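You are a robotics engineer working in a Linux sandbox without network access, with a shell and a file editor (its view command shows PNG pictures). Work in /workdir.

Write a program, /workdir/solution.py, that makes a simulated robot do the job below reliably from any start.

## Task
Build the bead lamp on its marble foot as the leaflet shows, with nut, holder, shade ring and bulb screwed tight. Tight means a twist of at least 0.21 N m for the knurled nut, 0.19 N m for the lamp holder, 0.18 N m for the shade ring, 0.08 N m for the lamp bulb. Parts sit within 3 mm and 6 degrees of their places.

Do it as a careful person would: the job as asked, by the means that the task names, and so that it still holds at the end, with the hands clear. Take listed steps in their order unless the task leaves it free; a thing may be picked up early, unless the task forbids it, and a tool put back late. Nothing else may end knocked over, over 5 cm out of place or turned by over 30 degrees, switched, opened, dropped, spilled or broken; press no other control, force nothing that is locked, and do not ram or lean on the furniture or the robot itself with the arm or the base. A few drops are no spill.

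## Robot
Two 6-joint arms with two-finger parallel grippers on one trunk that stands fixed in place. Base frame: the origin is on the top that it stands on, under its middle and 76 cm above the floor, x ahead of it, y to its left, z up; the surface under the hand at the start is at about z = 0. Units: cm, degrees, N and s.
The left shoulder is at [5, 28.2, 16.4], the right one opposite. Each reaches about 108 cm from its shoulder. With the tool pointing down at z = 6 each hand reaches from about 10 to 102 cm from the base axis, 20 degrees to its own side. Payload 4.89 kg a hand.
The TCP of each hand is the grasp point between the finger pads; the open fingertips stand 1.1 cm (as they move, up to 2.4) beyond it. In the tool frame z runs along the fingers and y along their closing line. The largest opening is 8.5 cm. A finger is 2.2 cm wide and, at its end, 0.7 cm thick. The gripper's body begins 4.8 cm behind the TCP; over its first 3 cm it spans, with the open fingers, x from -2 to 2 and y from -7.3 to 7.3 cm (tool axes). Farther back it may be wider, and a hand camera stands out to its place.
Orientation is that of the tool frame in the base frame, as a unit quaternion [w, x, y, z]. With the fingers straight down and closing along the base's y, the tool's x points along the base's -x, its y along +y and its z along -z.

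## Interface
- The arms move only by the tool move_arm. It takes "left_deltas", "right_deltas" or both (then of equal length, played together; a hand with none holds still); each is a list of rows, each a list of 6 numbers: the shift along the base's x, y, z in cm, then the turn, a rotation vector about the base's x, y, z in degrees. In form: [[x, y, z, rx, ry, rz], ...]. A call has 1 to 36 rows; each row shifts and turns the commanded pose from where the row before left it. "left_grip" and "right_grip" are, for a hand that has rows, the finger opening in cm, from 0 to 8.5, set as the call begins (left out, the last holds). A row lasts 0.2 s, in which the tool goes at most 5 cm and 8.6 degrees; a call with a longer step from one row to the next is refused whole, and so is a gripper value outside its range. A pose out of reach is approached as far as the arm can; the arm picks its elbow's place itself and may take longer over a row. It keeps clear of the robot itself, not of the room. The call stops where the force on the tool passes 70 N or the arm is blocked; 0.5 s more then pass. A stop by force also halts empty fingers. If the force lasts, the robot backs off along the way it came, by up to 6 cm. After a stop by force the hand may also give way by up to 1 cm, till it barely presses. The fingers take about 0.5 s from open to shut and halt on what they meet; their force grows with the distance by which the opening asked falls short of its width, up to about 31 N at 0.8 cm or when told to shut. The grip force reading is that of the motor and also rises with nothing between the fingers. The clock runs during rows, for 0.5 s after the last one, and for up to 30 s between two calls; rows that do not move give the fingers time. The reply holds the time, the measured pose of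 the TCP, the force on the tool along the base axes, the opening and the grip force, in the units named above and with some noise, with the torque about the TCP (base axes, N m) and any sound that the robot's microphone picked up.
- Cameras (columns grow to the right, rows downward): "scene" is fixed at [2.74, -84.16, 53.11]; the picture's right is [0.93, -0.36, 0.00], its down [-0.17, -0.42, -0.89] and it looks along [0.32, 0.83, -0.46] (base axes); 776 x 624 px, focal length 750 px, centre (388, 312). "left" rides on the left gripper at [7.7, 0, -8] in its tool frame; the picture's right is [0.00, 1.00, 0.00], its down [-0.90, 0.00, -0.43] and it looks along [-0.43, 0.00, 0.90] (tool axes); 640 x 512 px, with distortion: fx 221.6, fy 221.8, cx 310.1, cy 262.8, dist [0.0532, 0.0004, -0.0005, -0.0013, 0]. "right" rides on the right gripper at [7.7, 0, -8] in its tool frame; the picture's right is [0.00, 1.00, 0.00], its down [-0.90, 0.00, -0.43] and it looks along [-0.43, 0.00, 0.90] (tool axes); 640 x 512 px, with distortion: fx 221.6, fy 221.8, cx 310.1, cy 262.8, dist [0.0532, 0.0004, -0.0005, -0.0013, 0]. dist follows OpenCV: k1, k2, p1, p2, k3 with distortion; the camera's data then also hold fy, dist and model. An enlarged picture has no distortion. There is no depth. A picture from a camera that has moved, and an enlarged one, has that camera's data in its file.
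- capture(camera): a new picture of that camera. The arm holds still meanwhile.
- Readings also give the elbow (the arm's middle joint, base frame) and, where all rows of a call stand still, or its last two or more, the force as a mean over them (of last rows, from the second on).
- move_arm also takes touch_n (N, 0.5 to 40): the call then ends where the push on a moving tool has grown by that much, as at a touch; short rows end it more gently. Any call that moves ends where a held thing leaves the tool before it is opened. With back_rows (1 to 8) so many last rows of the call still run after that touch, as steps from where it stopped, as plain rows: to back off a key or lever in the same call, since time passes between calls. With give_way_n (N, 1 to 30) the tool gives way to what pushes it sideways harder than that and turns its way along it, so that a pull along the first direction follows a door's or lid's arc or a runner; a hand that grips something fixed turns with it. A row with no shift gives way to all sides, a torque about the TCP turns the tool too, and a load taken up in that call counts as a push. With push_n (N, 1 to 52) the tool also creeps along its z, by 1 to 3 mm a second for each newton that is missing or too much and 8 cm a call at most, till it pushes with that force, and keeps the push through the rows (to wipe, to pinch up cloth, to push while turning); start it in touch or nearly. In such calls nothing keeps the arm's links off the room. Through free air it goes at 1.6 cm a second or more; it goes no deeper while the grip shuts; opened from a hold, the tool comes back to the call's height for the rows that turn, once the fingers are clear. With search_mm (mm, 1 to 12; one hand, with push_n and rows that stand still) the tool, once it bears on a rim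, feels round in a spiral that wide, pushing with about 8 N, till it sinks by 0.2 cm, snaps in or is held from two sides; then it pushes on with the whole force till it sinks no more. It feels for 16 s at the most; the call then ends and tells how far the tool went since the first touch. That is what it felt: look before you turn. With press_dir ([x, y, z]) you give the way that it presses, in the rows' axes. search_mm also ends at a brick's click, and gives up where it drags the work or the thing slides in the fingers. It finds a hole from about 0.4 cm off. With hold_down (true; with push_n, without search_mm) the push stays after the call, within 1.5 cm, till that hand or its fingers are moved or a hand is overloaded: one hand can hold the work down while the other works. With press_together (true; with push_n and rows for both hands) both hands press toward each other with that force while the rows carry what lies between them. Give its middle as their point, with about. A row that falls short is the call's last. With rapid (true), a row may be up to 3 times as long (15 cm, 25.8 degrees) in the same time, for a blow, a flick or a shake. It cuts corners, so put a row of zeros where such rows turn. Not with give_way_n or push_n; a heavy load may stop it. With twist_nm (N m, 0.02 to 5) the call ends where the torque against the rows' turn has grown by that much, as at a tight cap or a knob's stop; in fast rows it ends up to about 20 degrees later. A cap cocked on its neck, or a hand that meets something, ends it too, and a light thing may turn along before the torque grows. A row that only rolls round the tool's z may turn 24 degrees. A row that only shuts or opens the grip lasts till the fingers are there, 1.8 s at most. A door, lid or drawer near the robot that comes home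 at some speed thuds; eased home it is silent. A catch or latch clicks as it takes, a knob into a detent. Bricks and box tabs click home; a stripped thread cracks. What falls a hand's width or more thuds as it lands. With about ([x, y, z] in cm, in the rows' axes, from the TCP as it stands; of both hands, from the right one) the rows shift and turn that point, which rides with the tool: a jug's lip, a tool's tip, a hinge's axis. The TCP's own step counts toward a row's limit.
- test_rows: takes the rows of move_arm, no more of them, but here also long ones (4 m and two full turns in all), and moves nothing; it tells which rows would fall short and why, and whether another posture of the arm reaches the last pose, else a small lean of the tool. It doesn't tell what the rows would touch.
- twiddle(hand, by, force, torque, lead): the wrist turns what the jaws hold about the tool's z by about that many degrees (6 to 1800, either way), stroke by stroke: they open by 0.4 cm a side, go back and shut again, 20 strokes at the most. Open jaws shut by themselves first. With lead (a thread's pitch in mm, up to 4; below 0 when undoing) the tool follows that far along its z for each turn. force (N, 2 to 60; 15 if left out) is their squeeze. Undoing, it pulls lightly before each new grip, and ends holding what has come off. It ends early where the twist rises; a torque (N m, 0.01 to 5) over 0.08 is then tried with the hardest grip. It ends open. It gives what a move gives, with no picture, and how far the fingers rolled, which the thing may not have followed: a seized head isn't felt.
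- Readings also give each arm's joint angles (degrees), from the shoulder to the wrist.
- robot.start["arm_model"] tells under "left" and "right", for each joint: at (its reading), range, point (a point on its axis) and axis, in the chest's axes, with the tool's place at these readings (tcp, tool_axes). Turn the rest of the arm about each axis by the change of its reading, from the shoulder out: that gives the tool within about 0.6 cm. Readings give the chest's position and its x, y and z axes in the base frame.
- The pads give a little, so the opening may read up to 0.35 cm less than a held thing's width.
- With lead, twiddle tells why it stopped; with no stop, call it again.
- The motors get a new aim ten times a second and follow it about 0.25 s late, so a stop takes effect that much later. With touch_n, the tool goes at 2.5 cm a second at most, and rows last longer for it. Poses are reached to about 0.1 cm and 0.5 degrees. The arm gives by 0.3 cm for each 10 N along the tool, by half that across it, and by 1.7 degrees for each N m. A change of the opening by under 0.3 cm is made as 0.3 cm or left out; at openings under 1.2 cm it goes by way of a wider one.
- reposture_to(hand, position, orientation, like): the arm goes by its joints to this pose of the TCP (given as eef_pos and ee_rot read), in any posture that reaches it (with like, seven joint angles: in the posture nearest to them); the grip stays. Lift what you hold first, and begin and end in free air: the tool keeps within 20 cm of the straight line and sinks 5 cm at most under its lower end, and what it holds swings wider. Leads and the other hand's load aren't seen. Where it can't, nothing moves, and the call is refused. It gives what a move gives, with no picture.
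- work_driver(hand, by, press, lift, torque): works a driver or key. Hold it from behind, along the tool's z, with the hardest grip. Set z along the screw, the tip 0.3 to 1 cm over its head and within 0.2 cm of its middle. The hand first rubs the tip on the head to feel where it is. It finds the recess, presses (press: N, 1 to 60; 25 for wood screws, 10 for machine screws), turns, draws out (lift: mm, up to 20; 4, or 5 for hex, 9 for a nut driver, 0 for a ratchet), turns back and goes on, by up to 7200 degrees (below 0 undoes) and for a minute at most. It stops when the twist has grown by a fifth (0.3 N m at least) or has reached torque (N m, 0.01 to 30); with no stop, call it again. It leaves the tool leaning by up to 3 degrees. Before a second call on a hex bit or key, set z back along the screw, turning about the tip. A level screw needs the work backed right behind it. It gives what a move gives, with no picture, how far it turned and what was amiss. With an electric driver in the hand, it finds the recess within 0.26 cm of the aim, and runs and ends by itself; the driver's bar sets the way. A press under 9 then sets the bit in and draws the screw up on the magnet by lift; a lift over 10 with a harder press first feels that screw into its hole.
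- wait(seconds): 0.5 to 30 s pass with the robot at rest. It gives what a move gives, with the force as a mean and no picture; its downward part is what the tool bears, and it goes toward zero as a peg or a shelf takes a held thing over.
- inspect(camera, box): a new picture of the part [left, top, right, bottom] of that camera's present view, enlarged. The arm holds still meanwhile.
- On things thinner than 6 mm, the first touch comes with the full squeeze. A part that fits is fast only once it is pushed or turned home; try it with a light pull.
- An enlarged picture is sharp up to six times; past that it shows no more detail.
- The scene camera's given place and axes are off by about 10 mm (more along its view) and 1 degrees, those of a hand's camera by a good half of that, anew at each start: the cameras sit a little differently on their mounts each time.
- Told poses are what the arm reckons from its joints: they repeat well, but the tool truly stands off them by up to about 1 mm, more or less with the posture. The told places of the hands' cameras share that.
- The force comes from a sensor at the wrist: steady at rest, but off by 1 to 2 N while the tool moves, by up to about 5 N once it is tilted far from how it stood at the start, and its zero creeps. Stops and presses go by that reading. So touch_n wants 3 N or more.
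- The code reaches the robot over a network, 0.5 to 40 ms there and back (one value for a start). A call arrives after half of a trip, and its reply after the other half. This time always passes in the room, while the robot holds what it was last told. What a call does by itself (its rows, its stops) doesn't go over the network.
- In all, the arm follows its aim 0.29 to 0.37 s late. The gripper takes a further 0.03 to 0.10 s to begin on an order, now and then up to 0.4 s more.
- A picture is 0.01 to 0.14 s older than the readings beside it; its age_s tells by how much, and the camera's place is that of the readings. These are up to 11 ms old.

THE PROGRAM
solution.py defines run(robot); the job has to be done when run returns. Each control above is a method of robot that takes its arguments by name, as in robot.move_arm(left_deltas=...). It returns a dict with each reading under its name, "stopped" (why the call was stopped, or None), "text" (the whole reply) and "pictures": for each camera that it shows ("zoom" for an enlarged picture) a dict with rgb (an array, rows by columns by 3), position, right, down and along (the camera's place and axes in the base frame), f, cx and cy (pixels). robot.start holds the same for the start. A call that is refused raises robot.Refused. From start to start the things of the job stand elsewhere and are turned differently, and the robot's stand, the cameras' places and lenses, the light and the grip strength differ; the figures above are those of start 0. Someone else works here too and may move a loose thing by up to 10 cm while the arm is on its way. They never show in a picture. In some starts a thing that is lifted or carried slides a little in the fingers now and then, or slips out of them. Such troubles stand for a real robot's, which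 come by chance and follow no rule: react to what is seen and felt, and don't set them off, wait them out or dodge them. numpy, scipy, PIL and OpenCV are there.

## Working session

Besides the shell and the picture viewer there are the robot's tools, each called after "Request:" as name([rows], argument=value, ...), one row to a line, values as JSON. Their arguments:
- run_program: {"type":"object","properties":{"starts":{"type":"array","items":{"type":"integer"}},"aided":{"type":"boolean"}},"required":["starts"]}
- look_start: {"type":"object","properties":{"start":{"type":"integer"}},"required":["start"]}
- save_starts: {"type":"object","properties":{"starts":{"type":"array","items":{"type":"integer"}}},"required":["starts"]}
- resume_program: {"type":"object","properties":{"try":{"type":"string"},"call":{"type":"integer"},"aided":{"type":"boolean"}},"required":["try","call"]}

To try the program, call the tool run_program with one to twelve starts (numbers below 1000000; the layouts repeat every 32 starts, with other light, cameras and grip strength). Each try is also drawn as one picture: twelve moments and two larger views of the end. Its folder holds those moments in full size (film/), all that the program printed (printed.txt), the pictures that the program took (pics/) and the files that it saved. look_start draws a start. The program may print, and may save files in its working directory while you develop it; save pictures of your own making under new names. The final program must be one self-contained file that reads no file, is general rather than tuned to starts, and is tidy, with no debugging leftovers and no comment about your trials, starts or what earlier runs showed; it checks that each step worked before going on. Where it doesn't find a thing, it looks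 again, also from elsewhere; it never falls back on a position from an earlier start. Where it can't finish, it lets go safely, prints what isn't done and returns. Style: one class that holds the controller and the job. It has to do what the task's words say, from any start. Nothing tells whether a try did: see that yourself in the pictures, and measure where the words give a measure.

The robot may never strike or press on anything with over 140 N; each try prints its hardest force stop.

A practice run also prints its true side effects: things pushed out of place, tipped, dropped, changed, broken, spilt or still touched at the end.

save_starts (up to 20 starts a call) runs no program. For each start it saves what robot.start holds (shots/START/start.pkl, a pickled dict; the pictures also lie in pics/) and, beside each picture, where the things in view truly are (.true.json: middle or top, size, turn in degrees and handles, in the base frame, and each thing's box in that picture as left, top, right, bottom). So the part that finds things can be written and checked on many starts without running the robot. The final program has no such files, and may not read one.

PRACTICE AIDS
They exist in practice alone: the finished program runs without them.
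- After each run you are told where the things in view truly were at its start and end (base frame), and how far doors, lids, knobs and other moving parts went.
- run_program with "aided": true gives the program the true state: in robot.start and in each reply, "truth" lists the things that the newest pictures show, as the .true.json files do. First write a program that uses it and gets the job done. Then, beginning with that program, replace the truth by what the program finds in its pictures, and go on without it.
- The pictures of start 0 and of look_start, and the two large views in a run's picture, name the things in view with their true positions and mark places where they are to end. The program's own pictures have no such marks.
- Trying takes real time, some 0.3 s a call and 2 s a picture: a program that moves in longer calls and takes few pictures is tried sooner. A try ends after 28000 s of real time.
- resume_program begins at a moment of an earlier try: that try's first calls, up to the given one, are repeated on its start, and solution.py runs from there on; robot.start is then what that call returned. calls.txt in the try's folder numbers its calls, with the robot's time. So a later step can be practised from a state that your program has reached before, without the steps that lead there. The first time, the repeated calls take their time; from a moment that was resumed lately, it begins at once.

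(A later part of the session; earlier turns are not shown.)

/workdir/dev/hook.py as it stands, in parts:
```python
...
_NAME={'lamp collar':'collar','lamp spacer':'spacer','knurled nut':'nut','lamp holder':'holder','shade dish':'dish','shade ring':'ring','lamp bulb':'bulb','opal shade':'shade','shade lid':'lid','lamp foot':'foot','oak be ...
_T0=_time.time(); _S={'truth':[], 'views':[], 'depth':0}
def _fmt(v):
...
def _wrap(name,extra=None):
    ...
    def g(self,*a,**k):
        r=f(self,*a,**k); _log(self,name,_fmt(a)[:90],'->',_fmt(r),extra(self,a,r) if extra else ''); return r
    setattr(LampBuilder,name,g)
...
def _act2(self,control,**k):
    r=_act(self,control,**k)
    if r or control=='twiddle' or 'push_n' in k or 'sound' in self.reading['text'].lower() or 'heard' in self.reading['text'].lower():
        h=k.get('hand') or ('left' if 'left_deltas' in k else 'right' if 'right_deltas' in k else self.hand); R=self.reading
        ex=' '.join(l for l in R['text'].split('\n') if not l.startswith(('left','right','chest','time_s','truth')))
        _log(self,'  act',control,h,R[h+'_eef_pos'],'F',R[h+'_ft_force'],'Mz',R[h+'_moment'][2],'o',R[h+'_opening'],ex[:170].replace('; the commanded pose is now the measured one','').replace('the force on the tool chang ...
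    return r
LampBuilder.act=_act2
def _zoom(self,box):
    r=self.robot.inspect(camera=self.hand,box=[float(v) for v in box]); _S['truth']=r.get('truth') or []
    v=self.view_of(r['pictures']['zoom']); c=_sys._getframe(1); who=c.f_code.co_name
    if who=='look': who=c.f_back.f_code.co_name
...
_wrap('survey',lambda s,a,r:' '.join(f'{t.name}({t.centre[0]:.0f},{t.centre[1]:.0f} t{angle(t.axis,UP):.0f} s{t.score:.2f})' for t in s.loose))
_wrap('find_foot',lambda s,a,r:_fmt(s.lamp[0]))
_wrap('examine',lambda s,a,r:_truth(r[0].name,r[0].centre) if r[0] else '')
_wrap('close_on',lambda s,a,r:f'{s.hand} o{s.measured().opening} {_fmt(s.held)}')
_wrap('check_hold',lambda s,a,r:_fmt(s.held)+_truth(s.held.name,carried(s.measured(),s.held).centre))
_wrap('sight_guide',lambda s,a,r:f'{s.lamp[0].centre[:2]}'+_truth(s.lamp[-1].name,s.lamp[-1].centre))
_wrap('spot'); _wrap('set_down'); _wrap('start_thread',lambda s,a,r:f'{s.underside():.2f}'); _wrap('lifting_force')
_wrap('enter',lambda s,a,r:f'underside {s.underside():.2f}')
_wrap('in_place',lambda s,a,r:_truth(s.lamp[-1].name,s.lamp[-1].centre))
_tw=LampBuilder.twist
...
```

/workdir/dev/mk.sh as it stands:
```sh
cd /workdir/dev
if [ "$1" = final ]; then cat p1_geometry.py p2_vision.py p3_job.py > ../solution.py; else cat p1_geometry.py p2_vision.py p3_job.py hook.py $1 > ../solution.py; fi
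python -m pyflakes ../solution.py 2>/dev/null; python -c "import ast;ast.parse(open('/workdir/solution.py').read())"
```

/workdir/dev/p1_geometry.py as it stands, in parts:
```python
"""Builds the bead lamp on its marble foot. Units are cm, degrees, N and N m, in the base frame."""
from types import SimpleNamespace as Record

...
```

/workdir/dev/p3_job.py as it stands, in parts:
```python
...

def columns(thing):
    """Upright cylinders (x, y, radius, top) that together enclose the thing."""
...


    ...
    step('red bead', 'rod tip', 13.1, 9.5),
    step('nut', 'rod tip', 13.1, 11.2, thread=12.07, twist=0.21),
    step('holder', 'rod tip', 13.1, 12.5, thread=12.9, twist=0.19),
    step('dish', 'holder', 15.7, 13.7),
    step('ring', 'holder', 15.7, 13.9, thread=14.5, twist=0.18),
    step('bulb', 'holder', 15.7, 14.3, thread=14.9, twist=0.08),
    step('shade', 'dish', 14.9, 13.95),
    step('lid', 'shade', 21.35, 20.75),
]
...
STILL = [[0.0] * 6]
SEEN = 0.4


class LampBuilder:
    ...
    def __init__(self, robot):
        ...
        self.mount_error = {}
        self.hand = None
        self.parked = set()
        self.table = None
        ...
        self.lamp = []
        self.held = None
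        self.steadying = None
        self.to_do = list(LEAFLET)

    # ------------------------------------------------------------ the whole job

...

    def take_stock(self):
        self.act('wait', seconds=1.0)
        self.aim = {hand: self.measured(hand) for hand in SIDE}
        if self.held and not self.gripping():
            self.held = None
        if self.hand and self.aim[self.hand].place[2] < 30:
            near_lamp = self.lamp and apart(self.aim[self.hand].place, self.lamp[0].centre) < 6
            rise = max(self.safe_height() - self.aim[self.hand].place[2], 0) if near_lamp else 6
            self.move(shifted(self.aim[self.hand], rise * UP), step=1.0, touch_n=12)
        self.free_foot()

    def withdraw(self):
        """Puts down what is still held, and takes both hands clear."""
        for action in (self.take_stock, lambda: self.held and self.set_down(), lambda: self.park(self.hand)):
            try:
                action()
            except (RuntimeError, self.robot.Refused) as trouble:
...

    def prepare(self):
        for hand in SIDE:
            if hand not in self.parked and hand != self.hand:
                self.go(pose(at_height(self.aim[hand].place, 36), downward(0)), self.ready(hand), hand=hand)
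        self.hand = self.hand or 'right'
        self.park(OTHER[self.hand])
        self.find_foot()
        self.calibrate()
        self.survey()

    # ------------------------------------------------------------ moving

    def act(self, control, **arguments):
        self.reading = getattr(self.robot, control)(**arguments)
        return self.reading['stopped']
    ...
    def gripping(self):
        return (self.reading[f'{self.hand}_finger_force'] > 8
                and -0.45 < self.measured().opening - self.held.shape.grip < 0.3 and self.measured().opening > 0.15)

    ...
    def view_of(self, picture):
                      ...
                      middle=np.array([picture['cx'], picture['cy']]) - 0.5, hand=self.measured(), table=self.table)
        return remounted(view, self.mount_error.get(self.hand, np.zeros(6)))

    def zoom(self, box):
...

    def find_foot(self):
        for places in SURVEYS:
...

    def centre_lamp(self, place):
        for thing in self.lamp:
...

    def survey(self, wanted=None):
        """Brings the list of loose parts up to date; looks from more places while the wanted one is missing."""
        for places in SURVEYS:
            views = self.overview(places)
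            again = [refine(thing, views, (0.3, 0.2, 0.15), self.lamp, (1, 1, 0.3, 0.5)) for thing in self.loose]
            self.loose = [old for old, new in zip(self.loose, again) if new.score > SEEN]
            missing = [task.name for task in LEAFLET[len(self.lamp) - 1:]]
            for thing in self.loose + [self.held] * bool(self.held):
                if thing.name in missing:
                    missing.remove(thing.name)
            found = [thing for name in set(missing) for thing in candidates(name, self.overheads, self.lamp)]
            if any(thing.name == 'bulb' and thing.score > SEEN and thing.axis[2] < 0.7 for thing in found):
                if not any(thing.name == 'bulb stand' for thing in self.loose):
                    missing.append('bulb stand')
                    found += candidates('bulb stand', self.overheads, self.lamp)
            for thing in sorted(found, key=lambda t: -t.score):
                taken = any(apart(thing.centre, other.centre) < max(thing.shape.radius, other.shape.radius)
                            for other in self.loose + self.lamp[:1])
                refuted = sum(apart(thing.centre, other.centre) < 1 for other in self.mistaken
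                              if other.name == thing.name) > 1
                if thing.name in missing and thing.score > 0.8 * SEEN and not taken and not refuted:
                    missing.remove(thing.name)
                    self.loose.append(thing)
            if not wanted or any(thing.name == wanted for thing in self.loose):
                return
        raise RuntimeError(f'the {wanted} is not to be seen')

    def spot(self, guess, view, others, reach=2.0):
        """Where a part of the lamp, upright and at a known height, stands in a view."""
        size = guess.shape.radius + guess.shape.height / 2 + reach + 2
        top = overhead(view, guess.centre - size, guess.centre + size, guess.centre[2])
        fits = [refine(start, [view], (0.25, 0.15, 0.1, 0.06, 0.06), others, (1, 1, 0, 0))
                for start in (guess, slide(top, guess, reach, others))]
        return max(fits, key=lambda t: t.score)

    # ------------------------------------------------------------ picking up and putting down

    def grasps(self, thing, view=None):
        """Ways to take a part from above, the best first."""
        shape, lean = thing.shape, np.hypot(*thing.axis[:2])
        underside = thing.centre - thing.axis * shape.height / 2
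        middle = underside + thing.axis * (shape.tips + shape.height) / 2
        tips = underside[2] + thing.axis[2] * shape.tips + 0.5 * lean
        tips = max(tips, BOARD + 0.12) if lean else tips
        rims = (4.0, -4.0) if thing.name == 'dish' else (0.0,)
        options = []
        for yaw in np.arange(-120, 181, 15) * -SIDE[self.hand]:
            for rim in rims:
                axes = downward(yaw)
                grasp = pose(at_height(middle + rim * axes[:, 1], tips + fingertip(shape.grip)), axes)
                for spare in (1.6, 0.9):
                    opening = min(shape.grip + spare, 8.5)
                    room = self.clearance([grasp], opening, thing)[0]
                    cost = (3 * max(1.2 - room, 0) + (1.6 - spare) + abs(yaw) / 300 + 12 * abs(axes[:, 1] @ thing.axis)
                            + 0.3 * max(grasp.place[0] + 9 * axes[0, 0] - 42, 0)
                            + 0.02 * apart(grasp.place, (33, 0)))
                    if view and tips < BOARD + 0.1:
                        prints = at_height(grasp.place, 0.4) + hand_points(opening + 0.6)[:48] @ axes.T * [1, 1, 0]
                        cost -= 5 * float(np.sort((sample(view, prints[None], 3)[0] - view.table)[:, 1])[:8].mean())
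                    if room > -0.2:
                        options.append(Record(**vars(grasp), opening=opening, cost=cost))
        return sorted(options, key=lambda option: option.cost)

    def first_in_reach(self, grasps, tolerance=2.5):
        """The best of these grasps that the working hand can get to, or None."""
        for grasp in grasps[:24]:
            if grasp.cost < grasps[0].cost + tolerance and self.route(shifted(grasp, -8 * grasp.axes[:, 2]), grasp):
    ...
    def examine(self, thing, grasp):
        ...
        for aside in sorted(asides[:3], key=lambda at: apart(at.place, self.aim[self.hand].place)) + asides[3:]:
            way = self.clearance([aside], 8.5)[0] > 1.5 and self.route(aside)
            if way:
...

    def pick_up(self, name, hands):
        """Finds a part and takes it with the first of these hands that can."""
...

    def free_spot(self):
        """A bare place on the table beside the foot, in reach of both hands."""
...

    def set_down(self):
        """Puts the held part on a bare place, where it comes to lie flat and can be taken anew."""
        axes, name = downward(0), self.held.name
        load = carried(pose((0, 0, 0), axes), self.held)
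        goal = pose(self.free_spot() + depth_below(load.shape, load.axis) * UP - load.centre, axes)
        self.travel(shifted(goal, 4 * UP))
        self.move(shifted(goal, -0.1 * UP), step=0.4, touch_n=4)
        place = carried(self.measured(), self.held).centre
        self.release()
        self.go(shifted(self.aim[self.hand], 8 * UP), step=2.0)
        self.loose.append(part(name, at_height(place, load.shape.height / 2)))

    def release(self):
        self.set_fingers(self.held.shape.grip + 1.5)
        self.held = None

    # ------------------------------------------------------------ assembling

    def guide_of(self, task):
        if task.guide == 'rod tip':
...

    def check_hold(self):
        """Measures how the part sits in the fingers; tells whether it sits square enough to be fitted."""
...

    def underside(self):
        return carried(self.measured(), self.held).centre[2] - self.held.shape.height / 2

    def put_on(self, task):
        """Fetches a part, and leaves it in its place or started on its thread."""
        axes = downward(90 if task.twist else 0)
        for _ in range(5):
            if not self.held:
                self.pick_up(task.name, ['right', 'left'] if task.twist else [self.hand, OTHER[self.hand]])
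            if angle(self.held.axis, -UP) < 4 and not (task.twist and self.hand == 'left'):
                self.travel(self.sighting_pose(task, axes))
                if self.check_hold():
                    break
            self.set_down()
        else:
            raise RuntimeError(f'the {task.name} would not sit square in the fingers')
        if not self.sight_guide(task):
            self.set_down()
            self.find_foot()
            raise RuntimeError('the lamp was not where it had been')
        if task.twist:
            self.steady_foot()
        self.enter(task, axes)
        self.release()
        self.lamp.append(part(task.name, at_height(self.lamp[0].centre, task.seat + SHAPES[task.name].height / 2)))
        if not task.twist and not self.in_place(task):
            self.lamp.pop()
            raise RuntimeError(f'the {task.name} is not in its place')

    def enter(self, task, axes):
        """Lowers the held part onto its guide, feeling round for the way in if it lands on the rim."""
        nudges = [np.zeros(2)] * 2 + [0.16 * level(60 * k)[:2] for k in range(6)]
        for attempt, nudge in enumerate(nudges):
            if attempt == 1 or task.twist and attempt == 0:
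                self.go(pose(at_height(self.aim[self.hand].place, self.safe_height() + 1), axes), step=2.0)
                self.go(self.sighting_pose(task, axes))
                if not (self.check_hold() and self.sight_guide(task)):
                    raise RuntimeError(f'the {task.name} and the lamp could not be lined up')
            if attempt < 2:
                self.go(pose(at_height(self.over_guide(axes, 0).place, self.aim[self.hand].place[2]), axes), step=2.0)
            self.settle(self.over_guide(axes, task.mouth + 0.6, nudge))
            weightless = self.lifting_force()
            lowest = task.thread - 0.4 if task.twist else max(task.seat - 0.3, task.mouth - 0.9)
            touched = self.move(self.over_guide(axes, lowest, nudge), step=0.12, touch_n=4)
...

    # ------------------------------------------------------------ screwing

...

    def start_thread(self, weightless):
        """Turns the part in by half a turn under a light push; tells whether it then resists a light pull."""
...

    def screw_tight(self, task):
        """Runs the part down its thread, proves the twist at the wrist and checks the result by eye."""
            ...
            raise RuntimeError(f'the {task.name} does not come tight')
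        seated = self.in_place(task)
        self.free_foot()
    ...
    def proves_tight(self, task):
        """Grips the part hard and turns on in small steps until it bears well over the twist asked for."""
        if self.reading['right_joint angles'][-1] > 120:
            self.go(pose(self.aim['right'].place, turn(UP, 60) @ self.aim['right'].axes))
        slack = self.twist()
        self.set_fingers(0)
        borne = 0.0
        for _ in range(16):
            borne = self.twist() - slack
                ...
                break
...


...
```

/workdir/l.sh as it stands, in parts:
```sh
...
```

```bash
cd /workdir/dev && cp p3_job.py p3_job_021.py
python - <<'E'
s=open('p3_job.py').read()
def rep(a,b,n=1):
    global s
    assert s.count(a)==n,(a,s.count(a)); s=s.replace(a,b)
def between(a,b,new):
    global s
    i=s.index(a); j=s.index(b,i); s=s[:i]+new+s[j:]

rep("thread=12.07","thread=12.1"); rep("thread=14.5,","thread=14.45,")
rep("15.7, 14.3, thread=14.9","15.7, 13.8, thread=14.62"); rep("14.9, 13.95","14.9, 13.9"); rep("21.35, 20.75","21.3, 20.55")
rep("SEEN = 0.4\n","SEEN = 0.4\nHANDOVER = pose((38, -16, 29), downward(-50))\n")
rep("""        self.held = None
        self.steadying = None
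""","""        self.held = None
        self.held_width = 0.0
        self.offered = False
        self.steadying = None
""")
between("    def take_stock(self):","    def withdraw(self):",'''    def take_stock(self):
        """Finds out what is still held, and lifts the hands out of harm's way."""
        self.act('wait', seconds=1.0)
        self.aim = {hand: self.measured(hand) for hand in SIDE}
        if not (self.held and self.gripping()):
            self.release()
        place = self.aim[self.hand].place
        if self.hand not in self.parked and place[2] < self.safe_height():
            at_lamp = self.lamp and apart(place, self.lamp[0].centre) < 6
            above = pose(at_height(place, self.safe_height() if at_lamp else place[2] + 6), self.aim[self.hand].axes)
            if self.move(above, step=0.3, touch_n=6) and at_lamp and self.measured().place[2] < place[2] + 1:
                self.release()
                self.move(above, step=1.0, touch_n=12)
        self.free_foot()

''')
between("    def prepare(self):","    # ------------------------------------------------------------ moving",'''    def prepare(self):
        """Calibrates both hand cameras, and finds the foot and the parts."""
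        if not self.parked:
            for hand in SIDE:
                self.go(pose(at_height(self.aim[hand].place, 36), downward(0)), self.ready(hand), hand=hand)
            self.park(OTHER[self.hand])
        if not self.lamp:
            self.find_lamp()
        self.work_with('left')
        self.work_with('right')
        self.find_lamp()
        self.survey()

''')
rep("        self.hand = None\n","        self.hand = 'left'\n")
rep("self.measured().opening - self.held.shape.grip < 0.3","self.measured().opening - self.held_width < 0.3")
between("    def find_foot(self):","    def centre_lamp",'''    def find_lamp(self):
        """Finds the bare foot or, later on, the topmost part on it."""
        for places in SURVEYS:
            views = self.overview(places)
            if len(self.lamp) > 1:
                found = [self.spot(self.lamp[-1], view, (), 11) for view in views]
            else:
                found = candidates('foot', self.overheads)
            best = max(found, key=lambda t: t.score, default=None)
            if best and best.score > (0.6 if best.name == 'foot' else 1) * SEEN:
                self.lamp = self.lamp or [part('foot', at_height(best.centre, best.shape.height / 2))]
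                self.centre_lamp(best.centre)
                return
        raise RuntimeError('the lamp is not to be seen')

''')
between("    def survey(self, wanted=None):","    # ------------------------------------------------------------ picking",'''    def survey(self, wanted=None):
        """Brings the list of loose parts up to date; looks from more places while a needed one is in doubt."""
        names = [task.name for task in LEAFLET[len(self.lamp) - 1:]]
        pool = [part(thing.name, thing.centre, thing.axis, min(thing.score, SEEN)) for thing in self.loose]
        for places in SURVEYS:
            views = self.overview(places)
            for thing in self.loose:
                again = refine(thing, views, (0.3, 0.2, 0.15), self.lamp, (1, 1, 0.3, 0.5))
                pool.append(part(thing.name, thing.centre, thing.axis, again.score))
            missing = self.assign(pool, names)
            pool += [thing for name in missing for thing in candidates(name, self.overheads, self.lamp)]
            missing = self.assign(pool, names)
            if not missing or wanted and wanted not in missing:
                break
        if any(lies(thing) for thing in self.loose):
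            self.assign(pool + candidates('bulb stand', self.overheads, self.lamp), names + ['bulb stand'])
        if wanted and not any(thing.name == wanted for thing in self.loose):
            raise RuntimeError(f'the {wanted} is not to be seen')

    def assign(self, pool, names):
        """Takes the likeliest finds for the loose parts, one to a place; gives the names that stay in doubt."""
        def merit(thing):
            far_out = max(apart(thing.centre, self.lamp[0].centre) - 36, 0)
            refuted = sum(other.name == thing.name and apart(thing.centre, other.centre) < 1 for other in self.mistaken)
            return thing.score - min(0.02 * far_out, 0.15) - 0.08 * refuted

        self.loose, open_names = [], list(names)
        for thing in sorted(pool, key=merit, reverse=True):
            taken = any(apart(thing.centre, other.centre) < max(thing.shape.radius, other.shape.radius)
                        for other in self.loose + self.lamp[:1])
            if thing.name in open_names and merit(thing) > 0.75 * SEEN and not taken:
                open_names.remove(thing.name)
                self.loose.append(thing)
        return {*open_names, *(thing.name for thing in self.loose if thing.score <= SEEN)}

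    def spot(self, guess, view, others, reach=2.0):
        """Where a part that is upright and at a known height stands in a view."""
        def best_of(starts):
            return max((refine(start, [view], (0.25, 0.15, 0.1, 0.06, 0.06), others, (1, 1, 0, 0)) for start in starts),
                       key=lambda t: t.score)

        size = guess.shape.radius + guess.shape.height / 2 + reach + 2
        top = overhead(view, guess.centre - size, guess.centre + size, guess.centre[2])
        near = best_of([guess, slide(top, guess, reach, others)])
        return best_of([near] + [part(near.name, near.centre + 0.25 * level(90 * k)) for k in range(4)])

''')
between("    def grasps(self, thing, view=None):","    def first_in_reach",'''    def grasps(self, thing, view=None):
        """Ways to take a part from above, the best first. The dish is taken by its rim, a lying bulb by its base."""
        shape, lean = thing.shape, np.hypot(*thing.axis[:2])
        underside = thing.centre - thing.axis * shape.height / 2
        if lies(thing):
            width, middle = 1.35, underside + 0.5 * thing.axis
            tips = thing.centre[2] - depth_below(shape, thing.axis) + 0.2
            heading = np.degrees(np.arctan2(thing.axis[1], thing.axis[0]))
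            yaws = {heading: 0, heading + 180: 8}
        else:
            width, middle = shape.grip, underside + thing.axis * (shape.tips + shape.height) / 2
            tips = underside[2] + thing.axis[2] * shape.tips + 0.5 * lean
            tips = max(tips, BOARD + 0.12) if lean else tips
            yaws = {yaw: abs(yaw) / 300 for yaw in np.arange(-120, 181, 15) * -SIDE[self.hand]}
        options = []
        for yaw, rim, spare in product(yaws, (4.0, -4.0) if thing.name == 'dish' else (0.0,), (1.6, 0.9)):
            axes, opening = downward(yaw), min(width + spare, 8.5)
            grasp = pose(at_height(middle + rim * axes[:, 1], tips + fingertip(width)), axes)
            room = self.clearance([grasp], opening, thing)[0]
            cost = (yaws[yaw] + 3 * max(1.2 - room, 0) + (1.6 - spare) + 12 * abs(axes[:, 1] @ thing.axis)
                    + 0.3 * max(grasp.place[0] + 9 * axes[0, 0] - 42, 0) + 0.02 * apart(grasp.place, (33, 0)))
            if view and tips < BOARD + 0.1:
                prints = at_height(grasp.place, 0.4) + hand_points(opening + 0.6)[:48] @ axes.T * [1, 1, 0]
                cost -= 5 * float(np.sort((sample(view, prints[None], 3)[0] - view.table)[:, 1])[:8].mean())
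            if room > -0.2:
                options.append(Record(**vars(grasp), width=width, opening=opening, cost=cost))
        return sorted(options, key=lambda option: option.cost)

''')
rep("self.clearance([aside], 8.5)[0] > 1.5 and self.route(aside)","self.clearance([aside], 8.5)[0] > 1.5 and self.route(aside, over)")
between("    def pick_up(self, name, hands):","    def free_spot(self):",'''    def pick_up(self, task):
        """Finds a part and takes it, if possible with the hand that has to go on with it."""
        name = task.name
        for _ in range(4):
            if not any(thing.name == name and thing.score > SEEN for thing in self.loose):
                self.survey(name)
            guess = max((thing for thing in self.loose if thing.name == name), key=lambda t: t.score)
            first = 'left' if lies(guess) else 'right' if task.twist else self.hand
            for hand, tolerance in ((first, 2.5), (OTHER[first], 2.5), (OTHER[first], 20), (first, 20)):
                self.work_with(hand)
                planned = self.first_in_reach(self.grasps(guess), tolerance)
                if planned:
                    break
            else:
                self.loose = [other for other in self.loose if other is not guess]
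                self.mistaken.append(guess)
                raise RuntimeError(f'neither hand can get to the {name}')
            thing, view = self.examine(guess, planned)
            if not thing:
                print(f'The {name} is not where it was.')
                continue
            options = self.grasps(thing, view)
            for option in options:
                option.cost += np.linalg.norm(spin_between(option, planned)) / 200
            grasp = self.first_in_reach(sorted(options, key=lambda option: option.cost), 20)
            if grasp and self.lift(thing, grasp):
                return
        raise RuntimeError(f'the {name} could not be picked up')

    def lift(self, thing, grasp):
        """Takes hold of a part and lifts it; tells whether it came along."""
        self.travel(shifted(grasp, 8 * UP), grip=grasp.opening)
        if self.close_on(thing, grasp):
            self.move(shifted(self.aim[self.hand], 3 * UP), step=1.0)
        if self.held and self.gripping():
            self.loose = [other for other in self.loose if other is not thing]
            return True
        self.held = None
        self.set_fingers(grasp.opening)
        self.go(shifted(grasp, 8 * UP))
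        return False

    def close_on(self, thing, grasp):
        """Lowers the open fingers round a part and shuts them; tells whether they have it."""
        over_it = thing.centre[2] + depth_below(thing.shape, -thing.axis) + 3.2
        self.settle(pose(at_height(grasp.place, over_it), grasp.axes))
        if self.move(grasp, step=0.45, touch_n=6) and self.measured().place[2] > grasp.place[2] + 0.2:
            return False
        self.set_fingers(grasp.width - 0.6 if thing.name == 'shade' else 0)
        self.held, self.held_width = in_tool(self.measured(), thing), grasp.width
        if thing.name != 'dish':
            self.held.centre[1] = 0
        if not self.gripping():
            self.held = None
        return bool(self.held)

    def hand_over(self):
        """The left hand, which has the bulb by its base, turns it upright for the right hand to take by the globe."""
        in_left, base_width, shape = self.held, self.held_width, self.held.shape
        tilted = swing(HANDOVER.axes @ (in_left.axis * [1, 0, 1]), UP) @ HANDOVER.axes
        offer = pose(HANDOVER.place - tilted @ in_left.centre, tilted)
        approach = [self.ready('left'), shifted(offer, -8 * tilted[:, 2])]
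        grasp = shifted(HANDOVER, (shape.tips - shape.height / 2 + fingertip(shape.grip)) * UP)
        self.travel(approach[0])
        self.unpark('right')
        self.go(shifted(grasp, 10 * UP), hand='right', grip=shape.grip + 2.4)
        try:
            self.go(approach[1], offer, step=3.0)
            self.hand, self.held = 'right', None
            bulb = self.spot(part('bulb', HANDOVER.place), self.look(HANDOVER.place, 4.5), (), 1.0)
            bulb = bulb if bulb.score > 0.5 * SEEN else part('bulb', HANDOVER.place)
            if not self.close_on(bulb, Record(**vars(shifted(grasp, bulb.centre - HANDOVER.place)), width=shape.grip)):
                raise RuntimeError('the right hand did not get the bulb')
            self.set_fingers(base_width + 1.2, 'left')
        finally:
            if self.hand == 'right' and not self.held:
                self.set_fingers(shape.grip + 2.4)
                self.move(shifted(grasp, 10 * UP))
                self.hand, self.held, self.held_width = 'left', in_left, base_width
            self.move(*approach[::-1], hand='left', step=3.0)
            self.park(OTHER[self.hand])

''')
between("    def set_down(self):","    # ------------------------------------------------------------ assembling",'''    def set_down(self):
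        """Puts the held part on a bare place, where it comes to lie flat and can be taken anew."""
        axes, name = downward(-160 if self.held.axis[0] > 0.9 else 0), self.held.name
        load = carried(pose((0, 0, 0), axes), self.held)
        goal = pose(self.free_spot() + depth_below(load.shape, load.axis) * UP - load.centre, axes)
        self.travel(shifted(goal, 4 * UP))
        self.move(shifted(goal, -0.1 * UP), step=0.4, touch_n=4)
        load = carried(self.measured(), self.held)
        self.release()
        self.act('wait', seconds=2.0)
        self.go(shifted(self.aim[self.hand], 8 * UP), step=2.0)
        resting = load if lies(load) else part(name, at_height(load.centre, load.shape.height / 2))
        self.loose.append(part(name, resting.centre, resting.axis, 1.0))

    def release(self):
        self.set_fingers(self.measured().opening + 1.55)
        self.held = None

''')
between("    def check_hold(self):","    def underside(self):",'''    def sight_load(self):
        """How the held part sits in the fingers now, in the tool's frame."""
        expected = carried(self.measured(), self.held)
        view = self.look(expected.centre, np.hypot(expected.shape.radius, expected.shape.height / 2) + 1)
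        if not self.gripping():
            raise RuntimeError(f'the {expected.name} has slipped out')
        steady = refine(expected, [view], (0.2, 0.15, 0.1, 0.06, 0.06), self.lamp, (1, 1, 0, 0))
        starts = [steady] + [part(expected.name, expected.centre + view.hand.axes @ (x, 0, z),
                                  turn(view.hand.axes[:, 1], tilt) @ expected.axis)
                             for x, z, tilt in ((0, 0.4, 0), (0.4, 0, 0), (-0.4, 0, 0), (0, 0, 10), (0, 0, -10))]
        slid = max((refine(start, [view], others=self.lamp) for start in starts), key=lambda t: t.score)
        unmoved = angle(slid.axis, steady.axis) < 3 and abs(slid.centre[2] - steady.centre[2]) < 0.2
        return in_tool(view.hand, steady if unmoved or steady.score > 0.95 * slid.score else slid)

    def check_hold(self):
        """Measures how the part sits in the fingers; tells whether it sits square enough to be fitted."""
        before, seen = self.held, self.sight_load()
        if seen.score < 0.6 * SEEN:
            return False
        self.held = seen
        leeway = 4 if seen.name == 'bulb' else 1
        return (angle(seen.axis, -UP) < 4 * leeway and abs(seen.centre[0]) < 0.35 * leeway
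                and abs(seen.centre[2] - before.centre[2]) < 0.4 * leeway)

    def over_guide(self, axes, underside, nudge=(0, 0)):
        """The pose that holds the part upright on the lamp's axis, with its underside at this height."""
        axes = swing(axes @ self.held.axis, UP) @ axes
        bottom = axes @ (self.held.centre - self.held.axis * self.held.shape.height / 2)
        return pose(at_height(self.lamp[0].centre[:2] + nudge, underside) - bottom, axes)

''')
between("    def put_on(self, task):","    # ------------------------------------------------------------ screwing",'''    def put_on(self, task):
        """Leaves a part in its place on the lamp, or started on its thread."""
        axes = downward(90 if task.twist else 0)
        if not (self.offered and not self.held and self.in_place(task, task.thread or task.seat, self.lamp)):
            self.offered = False
            self.fetch(task, axes)
            if task.twist:
                self.steady_foot()
            self.offered = True
            self.enter(task, axes)
            self.release()
            if not task.twist and not self.in_place(task, task.seat, self.lamp):
                raise RuntimeError(f'the {task.name} is not in its place')
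        self.offered = False
        self.lamp.append(part(task.name, at_height(self.lamp[0].centre, task.seat + SHAPES[task.name].height / 2)))

    def fetch(self, task, axes):
        """Brings a part over the lamp, square in the fingers; what has to be screwed, in the right hand."""
        for _ in range(6):
            if not self.held:
                self.pick_up(task)
            if task.name == 'bulb' and self.hand == 'left' and self.held.axis[0] < -0.9:
                self.hand_over()
            if (angle(self.held.axis, -UP) < (16 if task.name == 'bulb' else 4)
                    and not (task.twist and self.hand == 'left')):
                self.travel(self.sighting_pose(task, axes))
                if self.check_hold():
                    if self.sight_guide(task):
                        return
                    self.set_down()
                    self.find_lamp()
                    continue
            self.set_down()
        raise RuntimeError(f'the {task.name} could not be lined up with the lamp')

    def enter(self, task, axes):
        """Lowers the held part onto its guide, feeling round for the way in if it lands on the rim."""
        nudges = [np.zeros(2)] * 2 + [0.14 * level(60 * k)[:2] for k in range(6)]
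        for attempt, nudge in enumerate(nudges):
            if attempt == 1 or task.twist and attempt == 0:
                self.go(pose(at_height(self.aim[self.hand].place, self.safe_height() + 1), axes), step=2.0)
                self.go(self.sighting_pose(task, axes))
                if not (self.check_hold() and self.sight_guide(task)):
                    raise RuntimeError(f'the {task.name} and the lamp could not be lined up')
            if attempt < 2:
                self.go(pose(at_height(self.over_guide(axes, 0).place, self.aim[self.hand].place[2]), axes), step=2.0)
            self.settle(self.over_guide(axes, task.mouth + 0.6, nudge))
            if self.start_thread(task, axes, nudge) if task.twist else self.slip_on(task, axes, nudge):
                return
            lifted = shifted(self.aim[self.hand], (task.mouth + 0.6 - self.underside()) * UP)
            self.go(lifted, step=0.3, touch_n=8)
            self.go(self.halfway(lifted, pose(lifted.place, axes)), pose(lifted.place, axes))
        raise RuntimeError(f'the {task.name} would not go on')

    def feel_down(self, axes, underside, nudge, step, force):
        """Lowers the held part until it meets something or is down at this height; gives where it is then."""
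        self.move(self.over_guide(axes, underside, nudge), step=step, touch_n=force)
        if not self.gripping():
            raise RuntimeError(f'the {self.held.name} has slipped out')
        return self.underside()

    def slip_on(self, task, axes, nudge):
        """Takes a part without a thread as far down its guide as the hand can go; tells whether it went on."""
        if task.guide == 'rod tip':
            if self.feel_down(axes, task.mouth - 0.9, nudge, 0.12, 5) > task.mouth - 0.35:
                return False
            hanging = self.measured().place[2] - self.underside()
            self.feel_down(axes, max(task.seat + 0.05, task.mouth - 4.4 - hanging), nudge, 0.35, 8)
            return True
        reached = self.feel_down(axes, task.seat - 0.1, nudge, 0.1, 4)
        if task.seat + 0.3 < reached < task.mouth - 0.35:
            reached = self.feel_down(axes, task.seat, nudge, 0.1, 7)
        seen = self.sight_load()
        if seen.score > SEEN and angle(seen.axis, -UP) > 6:
            self.held = seen
            raise RuntimeError(f'the {task.name} has caught on the rim')
        return reached < task.seat + 0.3

    def in_place(self, task, underside, beneath):
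        """Backs off and checks by eye that a part sits upright at this height on the lamp's axis."""
        thing = part(task.name, at_height(self.lamp[0].centre, underside + SHAPES[task.name].height / 2))
        z = max(self.safe_height(), underside + thing.shape.height + 5) + 2
        self.go(pose(at_height(self.aim[self.hand].place, z), self.aim[self.hand].axes), step=2.5)
        views = []
        for offset in ((-2, 0, 0), (2, 8, 0), (2, -8, 0)):
            self.travel(pose(at_height(thing.centre, z) + offset, downward(0)))
            views.append(self.look(thing.centre, np.hypot(thing.shape.radius, thing.shape.height / 2) + 1.5))
            found = self.spot(thing, views[-1], beneath, 1.0)
            free = refine(found, views, (0.2, 0.1, 0.1, 0.06), beneath)
            if (len(views) > 1 and found.score > 0.75 * SEEN and apart(found.centre, thing.centre) < 0.8
                    and angle(free.axis, UP) < 5 and abs(free.centre[2] - thing.centre[2]) < 0.3):
                self.centre_lamp(found.centre)
                return True
        return False

''')
between("    def start_thread(self, weightless):","    def screw_tight(self, task):",'''    def start_thread(self, task, axes, nudge):
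        """Sets the part on its thread and turns it in by half a turn; tells whether it then resists a light pull."""
        weightless = self.lifting_force()
        reached = self.feel_down(axes, task.thread - 0.4, nudge, 0.12, 5)
        if task.thread + 0.3 < reached < task.mouth:
            reached = self.feel_down(axes, task.thread - 0.4, nudge, 0.1, 8)
        if reached > task.thread + 0.3:
            return False
        offset = carried(self.measured(), self.held).centre - self.measured().place
        self.act('move_arm', right_deltas=[[0, 0, 0, 0, 0, -8.0]] * 25, push_n=4, press_dir=[0, 0, -1],
                 about=offset.tolist())
        self.aim['right'] = pushing = self.measured()
        for pull in (0.25, 0.4, 0.55):
            self.move(shifted(pushing, pull * UP), step=0.1)
            if self.lifting_force() < weightless - 2.5:
                self.move(shifted(pushing, 0.05 * UP), step=0.2)
                return True
        return False

''')
rep("seated = self.in_place(task)","seated = self.in_place(task, task.seat, self.lamp[:-1])")
between("        slack = self.twist()","def run(robot):",'''        slack = self.twist()
        self.set_fingers(0)
        wanted, borne, rows = 1.3 * task.twist + 0.02, [0.0], 1
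        while borne[-1] < wanted and len(borne) < 16:
            self.act('move_arm', right_deltas=[[0, 0, 0, 0, 0, -0.4]] * rows)
            borne.append(self.twist() - slack)
            turning = len(borne) > 3 and borne[-1] < borne[-2] + 0.06
            rows = int(np.clip((wanted - borne[-1]) / 0.006, 1, 12)) if turning else 1
        self.aim['right'] = self.measured()
        self.set_fingers(SHAPES[task.name].grip + 1.2)
        print(f'{task.name}: bears a twist of {borne[-1]:.2f} N m')
        return borne[-1] >= wanted


''')
rep("if self.reading['right_joint angles'][-1] > 120:\n            self.go(pose(self.aim['right'].place, turn(UP, 60)","if self.reading['right_joint angles'][-1] > 100:\n            self.go(pose(self.aim['right'].place, turn(UP, 75)")
rep('''def columns(thing):''','''def lies(thing):
    return thing.name == 'bulb' and thing.axis[2] < 0.7


def columns(thing):''')
open('p3_job.py','w').write(s)

s=open('p1_geometry.py').read()
rep("from types import","from itertools import product\nfrom types import")
open('p1_geometry.py','w').write(s)

s=open('hook.py').read()
rep("_wrap('find_foot'","_wrap('find_lamp'")
rep("_wrap('start_thread',lambda s,a,r:f'{s.underside():.2f}');","_wrap('start_thread',lambda s,a,r:f'{s.underside():.2f}'); _wrap('slip_on',lambda s,a,r:f'{s.underside():.2f}'); _wrap('hand_over'); _wrap('sight_load',lambda s,a,r:_truth(r.name,carried(s.measured(),r).centre));")
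rep("_wrap('check_hold',lambda s,a,r:_fmt(s.held)+_truth(s.held.name,carried(s.measured(),s.held).centre))\n","")
rep("_wrap('enter',lambda s,a,r:f'underside {s.underside():.2f}')\n","")
rep("_log(self,name,_fmt(a)[:90],","_log(self,name,_fmt(a[:2] if name in('examine','close_on') else a[:1]),")
rep("_wrap('in_place',lambda s,a,r:_truth(s.lamp[-1].name,s.lamp[-1].centre))","_wrap('in_place',lambda s,a,r:_fmt(_S['fit'])+_truth(a[0].name,_S['fit'].centre))\n_refine=refine\ndef refine(*a,**k):\n    _S['fit']=_refine(*a,**k); return _S['fit']")
between("    if r or control=='twiddle'","    return r\nLampBuilder.act",'''    h=k.get('hand') or ('left' if 'left_deltas' in k else 'right' if 'right_deltas' in k else self.hand); R=self.reading
    ex=' '.join(l for l in R['text'].split('\\n') if not l.startswith(('left','right','chest','time_s','truth'))).strip()
    key=_re.sub(r'[-\\d.]+','',ex)
    if r or control=='twiddle' or 'push_n' in k or key not in _S['texts'] or _re.search('sound|hear|thud|crack',ex):
        _S['texts'].add(key)
        _log(self,'  act',control,h,R[h+'_eef_pos'],'F',R[h+'_ft_force'],'Mz',R[h+'_moment'][2],'o',R[h+'_opening'],ex.replace('the force on the tool changed by as much as was asked','touch')[:250])
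''')
rep("_S={'truth':[],","import re as _re; _S={'texts':{''},'truth':[],")
open('hook.py','w').write(s)
E
cat > bulbtest.py <<'E'

# dev: no beads; holder, dish, ring, bulb, shade, lid straight on the rod, with an over-tightening probe on some starts
_init=LampBuilder.__init__
def _init2(self,robot):
    _init(self,robot); self.to_do=LEAFLET[7:]
LampBuilder.__init__=_init2
LEAFLET[:]=LEAFLET[7:]+LEAFLET[:7]
def _init2(self,robot):
    _init(self,robot); self.to_do=LEAFLET[:6]
LampBuilder.__init__=_init2
E
cat > bulbonly.py <<'E'

# dev: only fetch the bulb (handover), then lay it down
def _run2(self):
    self.persist(self.prepare)
    task=step('bulb','rod tip',13.1,13.8,14.6,0.08)
    self.lamp+= [part('holder',at_height(self.lamp[0].centre,14.1)),part('dish',at_height(self.lamp[0].centre,14.3))]
    LEAFLET[:0]=LEAFLET[:2]
    self.sight_guide=lambda t:True
    self.persist(self.fetch,task,downward(90))
    self.set_down()
    self.persist(self.fetch,task,downward(90))
    self.withdraw()
LampBuilder.run=_run2
E
bash mk.sh bulbonly.py
```

```text
(no output)
```

Request:
run_program(starts=[34,39], aided=true)

```text
start 34: the program ran to its end; ended at 284 s after 176 calls; force stops 0; side effects: none; picture: runs/022_start34/film.png
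truly, at the start (base frame, cm): lamp collar middle [35.1, -13.9, 1.4], turned -95.0 degrees; oak bead middle [21.5, -22.9, 2.1], turned -95.0 degrees; lamp spacer middle [22.0, 11.2, 1.3], turned -95.0 degrees; teal bead middle [21.4, 5.0, 1.9], turned -95.0 degrees; lamp spacer middle [20.8, -1.4, 1.3], turned -95.0 degrees; red bead middle [27.4, 23.6, 1.3], turned 43.0 degrees; shade dish middle [20.6, -32.8, 1.4], turned -95.0 degrees; opal shade middle [36.2, -39.7, 4.2], turned 85.0 degrees; shade lid middle [34.0, -23.0, 2.2], turned -95.0 degrees; knurled nut middle [23.7, 29.3, 1.3], turned -95.0 degrees; lamp holder middle [20.0, 21.9, 2.4], turned 114.0 degrees; shade ring middle [18.7, -12.1, 1.6], turned -63.0 degrees; lamp bulb middle [25.5, -17.5, 2.0], turned -45.0 degrees; leaflet middle [54.7, -28.8, 13.3], turned -93.0 degrees; teapot lid middle [59.3, 20.6, 12.9], turned 105.0 degrees; lid middle [65.6, 0.6, 10.7], turned 85.0 degrees
truly, at the end (base frame, cm): lamp collar middle [35.1, -13.9, 1.4], turned -95.0 degrees; oak bead middle [21.5, -22.9, 2.1], turned -95.0 degrees; lamp spacer middle [22.0, 11.2, 1.3], turned -95.0 degrees; teal bead middle [21.4, 5.0, 1.9], turned -95.0 degrees; lamp spacer middle [20.8, -1.4, 1.3], turned -95.0 degrees; red bead middle [27.4, 23.6, 1.3], turned 43.0 degrees; shade dish middle [20.6, -32.8, 1.4], turned -95.0 degrees; opal shade middle [36.2, -39.7, 4.2], turned 85.0 degrees; shade lid middle [34.0, -23.0, 2.2], turned -95.0 degrees; knurled nut middle [23.7, 29.3, 1.3], turned -95.0 degrees; lamp holder middle [20.0, 21.9, 2.4], turned 114.0 degrees; shade ring middle [18.7, -12.1, 1.6], turned -63.0 degrees; lamp bulb middle [34.1, 10.0, 2.8], turned 139.0 degrees
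truly, parts that move: kettle lid turns from 0 (shut) to 82 (open) degrees: -0 at the start, -0 to -0 on the way, -0 at the end
10.52  1.32] t76.2 s0.55>, <v>]  TRUE d[-0.09  0.12  0.02] t76
[195|256] close_on [<bulb [34.71 10.52  1.32] t76.2 s0.55>, <[32.95  9.14  2.64] yaw38 lean0>] -> True right o1.41 <bulb [-2.21  0.    1.37] t76.2 s0.55>
[209|272] set_down [] -> None 
[222|290] examine [<bulb [34.03 10.35  1.32] t76.2 s1.00>, <[31.8  10.37  2.64] yaw-0 lean0>] -> [<bulb [34.03 11.03  1.23] t76.4 s0.55>, <v>]  TRUE d[-0.07 -0.07 -0.07] t76
[230|299] close_on [<bulb [34.03 11.03  1.23] t76.4 s0.55>, <[31.81 10.7   2.55] yaw8 lean0>] -> True left o1.34 <bulb [-2.22  0.    1.38] t76.5 s0.55>
[243|319] spot [<bulb [ 38. -16.  29.] t0.0 s0.00>] -> <bulb [ 38.08 -15.93  29.  ] t0.0 s0.69> 
[250|328] close_on [<bulb [ 38.08 -15.93  29.  ] t0.0 s0.69>, <[ 38.08 -15.93  31.02] yaw-50 lean0>] -> True right o3.17 <bulb [0.05 0.   1.98] t0.3 s0.69>
[257|339] hand_over [] -> None 
[262|346] sight_load [] -> <bulb [0.04 0.01 1.98] t0.3 s0.58>  TRUE d[ 0.    0.11 -0.05] t1
[278|366] set_down [] -> None 
cpu 29.818244643

start 39: the program ran to its end; ended at 328 s after 213 calls; force stops 0; side effects: none; picture: runs/022_start39/film.png
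truly, at the start (base frame, cm): lamp collar middle [36.2, -17.4, 1.4], turned -90.0 degrees; oak bead middle [23.5, -27.7, 2.1], turned -90.0 degrees; lamp spacer middle [24.4, 6.5, 1.1], turned 5.0 degrees; teal bead middle [20.7, 0.1, 1.9], turned -90.0 degrees; lamp spacer middle [18.8, -5.2, 1.3], turned 47.0 degrees; red bead middle [20.6, 18.3, 1.7], turned -90.0 degrees; shade dish middle [23.6, -37.7, 1.4], turned -90.0 degrees; opal shade middle [35.9, -41.6, 4.5], turned -73.0 degrees; shade lid middle [35.9, -26.6, 2.2], turned -90.0 degrees; knurled nut middle [20.6, 24.5, 1.3], turned -90.0 degrees; lamp holder middle [20.6, 12.1, 2.4], turned -90.0 degrees; shade ring middle [19.7, -21.4, 1.6], turned -7.0 degrees; lamp bulb middle [26.0, -22.4, 2.1], turned -120.0 degrees; lid middle [65.1, 0.0, 10.7], turned 90.0 degrees; teapot lid middle [56.9, 19.3, 12.9], turned 110.0 degrees; sugar bowl lid middle [50.1, -1.1, 7.6], turned 90.0 degrees
truly, at the end (base frame, cm): lamp collar middle [36.2, -17.4, 1.4], turned -90.0 degrees; oak bead middle [23.5, -27.7, 2.1], turned -90.0 degrees; lamp spacer middle [24.4, 6.5, 1.1], turned 5.0 degrees; teal bead middle [20.7, 0.1, 1.9], turned -90.0 degrees; lamp spacer middle [18.8, -5.2, 1.3], turned 47.0 degrees; red bead middle [20.6, 18.3, 1.7], turned -90.0 degrees; shade dish middle [23.6, -37.7, 1.4], turned -90.0 degrees; opal shade middle [35.9, -41.6, 4.5], turned -73.0 degrees; shade lid middle [35.9, -26.6, 2.2], turned -90.0 degrees; knurled nut middle [20.6, 24.5, 1.3], turned -90.0 degrees; lamp holder middle [20.6, 12.1, 2.4], turned -90.0 degrees; shade ring middle [19.7, -21.4, 1.6], turned -7.0 degrees; lamp bulb middle [37.1, 6.4, 2.8], turned 99.0 degrees
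truly, parts that move: kettle lid turns from 0 (shut) to 82 (open) degrees: -0 at the start, -0 to -0 on the way, -0 at the end
  1.16] t83.4 s0.65>
[251|321] set_down [] -> None 
[264|335] examine [<bulb [37.18  6.42  1.39] t83.5 s1.00>, <[34.89  6.41  2.55] yaw0 lean0>] -> [<bulb [37.18  6.55  1.19] t74.2 s0.55>, <v>]  TRUE d[ 0.08  0.05 -0.01] t76
[272|344] close_on [<bulb [37.18  6.55  1.19] t74.2 s0.55>, <[34.96  6.5   2.54] yaw1 lean0>] -> True left o1.35 <bulb [-2.19  0.    1.37] t74.3 s0.55>
[286|364] spot [<bulb [ 38. -16.  29.] t0.0 s0.00>] -> <bulb [ 38.04 -15.99  29.  ] t0.0 s0.65> 
[293|374] close_on [<bulb [ 38.04 -15.99  29.  ] t0.0 s0.65>, <[ 38.04 -15.99  31.02] yaw-50 lean0>] -> True right o3.13 <bulb [0.02 0.   2.09] t0.3 s0.65>
[301|385] hand_over [] -> None 
[306|392] sight_load [] -> <bulb [0.09 0.01 2.09] t0.3 s0.50>  TRUE d[ 0.03 -0.05  0.07] t2
[316|405]   act move_arm right [37.28, 6.4, 4.91] F [0.5, 0.0, 1.0] Mz 0.0 o 3.13 stopped in row 12 (right hand): touch; the commanded pose now lies on the row's line, as far along as the tool got
[322|412] set_down [] -> None 
cpu 31.087146312
```

```bash
cd /workdir && bash l.sh 022_start34 . 230 | head -22; bash l.sh 022_start39 . 230 | head -30
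```

```text
[3|2] act move_arm right [35.99, -24.07, 34.0] F [-0.2, -0.4, -0.4] Mz 0.01 o 8.51 head pan, tilt: [-6.2, 58.1]
[14|17] find_lamp [] -> None <foot [31.03 -3.58 6.55] t0.0 s0.00>
[37|44] calibrate [] -> None left [-0.54 -0.02 -0.03 -0.13 -0.06 0.54]
[66|76] calibrate [] -> None right [0.3 0.41 0.23 0.15 0.21 0.1 ]
[74|86] find_lamp [] -> None <foot [31.03 -3.64 6.55] t0.0 s0.00>
[82|119] survey [] -> None spacer(22,11 t7 s0.80) ring(19,-12 t0 s0.80) bulb stand(27,-14 t1 s0.72) spacer(21,-1 t10 s0.71) nut(24,30 t14 s0.71) shade(36,-40 t9 s0.68) dish(21,-33 t7 s0.63) bulb(26,-17 t75 s0.62) lid(34,-23 t2 s0.
[120|155] examine [<bulb [ 25.54 -17.47 1.94] t74.6 s0.62>, <[ 24.74 -19.54 3.29] yaw69>] -> [<bulb [ 25.49 -17.43 1.9 ] t71.7 s0.71>, <v>] TRUE d[-0.01 0.07 -0.1 ] t77
[130|167] close_on [<bulb [ 25.49 -17.43 1.9 ] t71.7 s0.71>, <[ 24.7 -19.46 3.15] yaw69>] -> True left o1.34 <bulb [-2.15 0. 1.32] t71.7 s0.71>
[155|203] close_on [<bulb [ 38. -15.68 29. ] t0.0 s0.71>, <[ 38. -15.68 31.02] yaw-50>] -> True right o3.14 <bulb [-0. 0. 2.07] t0.3 s0.71>
[163|214] hand_over [] -> None 
[168|222] sight_load [] -> <bulb [ 0.13 -0.09 2.01] t6.4 s0.57> TRUE d[-0. -0.05 -0.01] t6
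[176|232] act move_arm right [34.15, 10.42, 4.86] F [-0.1, 0.3, 0.5] Mz 0.01 o 3.14 head pan, tilt: [-6.2, 58.1] stopped in row 12: touch
[182|239] set_down [] -> None 
[186|246] examine [<bulb [34.02 10.33 2.8 ] t0.0 s1.00>, <[34.02 10.33 4.82] yaw-0>] -> [<bulb [34.71 10.52 1.32] t76.2 s0.55>, <v>] TRUE d[-0.09 0.12 0.02] t76
[195|256] close_on [<bulb [34.71 10.52 1.32] t76.2 s0.55>, <[32.95 9.14 2.64] yaw38>] -> True right o1.41 <bulb [-2.21 0. 1.37] t76.2 s0.55>
[209|272] set_down [] -> None 
[222|290] examine [<bulb [34.03 10.35 1.32] t76.2 s1.00>, <[31.8 10.37 2.64] yaw-0>] -> [<bulb [34.03 11.03 1.23] t76.4 s0.55>, <v>] TRUE d[-0.07 -0.07 -0.07] t76
[230|299] close_on [<bulb [34.03 11.03 1.23] t76.4 s0.55>, <[31.81 10.7 2.55] yaw8>] -> True left o1.34 <bulb [-2.22 0. 1.38] t76.5 s0.55>
[250|328] close_on [<bulb [ 38.08 -15.93 29. ] t0.0 s0.69>, <[ 38.08 -15.93 31.02] yaw-50>] -> True right o3.17 <bulb [0.05 0. 1.98] t0.3 s0.69>
[257|339] hand_over [] -> None 
[262|346] sight_load [] -> <bulb [0.04 0.01 1.98] t0.3 s0.58> TRUE d[ 0. 0.11 -0.05] t1
[278|366] set_down [] -> None 
[16|19] find_lamp [] -> None <foot [31.11 -7.48 6.55] t0.0 s0.00>
[38|47] calibrate [] -> None left [-0.13 0.07 -0.33 -0.18 -0.06 0.29]
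[68|80] calibrate [] -> None right [-0.56 -0.46 -0.2 -0.29 0.15 -0.08]
[76|90] find_lamp [] -> None <foot [31.18 -7.6 6.55] t0.0 s0.00>
[84|124] survey [] -> None bulb stand(29,-18 t6 s0.76) spacer(19,-5 t14 s0.75) ring(20,-21 t13 s0.72) nut(21,25 t13 s0.67) holder(21,12 t1 s0.65) spacer(24,7 t42 s0.63) dish(24,-38 t8 s0.62) bulb(26,-22 t73 s0.60) red bead(21,18 t
[130|168] examine [<bulb [ 25.98 -22.32 1.88] t72.8 s0.60>, <[ 27.83 -23.51 3.18] yaw147>] -> [<bulb [ 25.97 -22.31 1.93] t72.9 s0.70>, <v>] TRUE d[-0.03 0.09 -0.17] t76
[138|180] close_on [<bulb [ 25.97 -22.31 1.93] t72.9 s0.70>, <[ 27.86 -23.44 3.22] yaw149>] -> True right o1.4 <bulb [-2.21 0. 1.35] t73.1 s0.70>
[157|203] set_down [] -> None 
[170|217] examine [<bulb [37.3 6.42 1.22] t72.9 s1.00>, <[35.1 6.41 2.52] yaw0>] -> [<bulb [37.25 6.42 1.16] t73.3 s0.56>, <v>] TRUE d[ 0.05 0.02 -0.04] t76
[177|225] close_on [<bulb [37.25 6.42 1.16] t73.3 s0.56>, <[35.05 6.45 2.48] yaw-1>] -> True left o1.35 <bulb [-2.2 0. 1.27] t73.4 s0.56>
[198|254] close_on [<bulb [ 37.95 -16.04 29. ] t0.0 s0.64>, <[ 37.95 -16.04 31.02] yaw-50>] -> True right o3.13 <bulb [0.01 0. 2.07] t0.3 s0.64>
[205|265] hand_over [] -> None 
[210|273] sight_load [] -> <bulb [ 0.01 -0.01 2.13] t3.5 s0.53> TRUE d[-0.01 0.03 -0.1 ] t4
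[225|291] set_down [] -> None 
[230|297] examine [<bulb [37.11 6.47 2.8 ] t0.0 s1.00>, <[37.11 6.47 4.82] yaw-0>] -> [<bulb [38.89 6.32 1.33] t83.3 s0.65>, <v>] TRUE d[-0.01 0.02 0.03] t76
[238|306] close_on [<bulb [38.89 6.32 1.33] t83.3 s0.65>, <[36.62 6.57 2.5 ] yaw-6>] -> True right o1.35 <bulb [-2.25 0. 1.16] t83.4 s0.65>
[251|321] set_down [] -> None 
[264|335] examine [<bulb [37.18 6.42 1.39] t83.5 s1.00>, <[34.89 6.41 2.55] yaw0>] -> [<bulb [37.18 6.55 1.19] t74.2 s0.55>, <v>] TRUE d[ 0.08 0.05 -0.01] t76
[272|344] close_on [<bulb [37.18 6.55 1.19] t74.2 s0.55>, <[34.96 6.5 2.54] yaw1>] -> True left o1.35 <bulb [-2.19 0. 1.37] t74.3 s0.55>
[293|374] close_on [<bulb [ 38.04 -15.99 29. ] t0.0 s0.65>, <[ 38.04 -15.99 31.02] yaw-50>] -> True right o3.13 <bulb [0.02 0. 2.09] t0.3 s0.65>
[301|385] hand_over [] -> None 
[306|392] sight_load [] -> <bulb [0.09 0.01 2.09] t0.3 s0.50> TRUE d[ 0.03 -0.05 0.07] t2
[316|405] act move_arm right [37.28, 6.4, 4.91] F [0.5, 0.0, 1.0] Mz 0.0 o 3.13 stopped in row 12: touch
[322|412] set_down [] -> None 
cpu 31.087146312 
```

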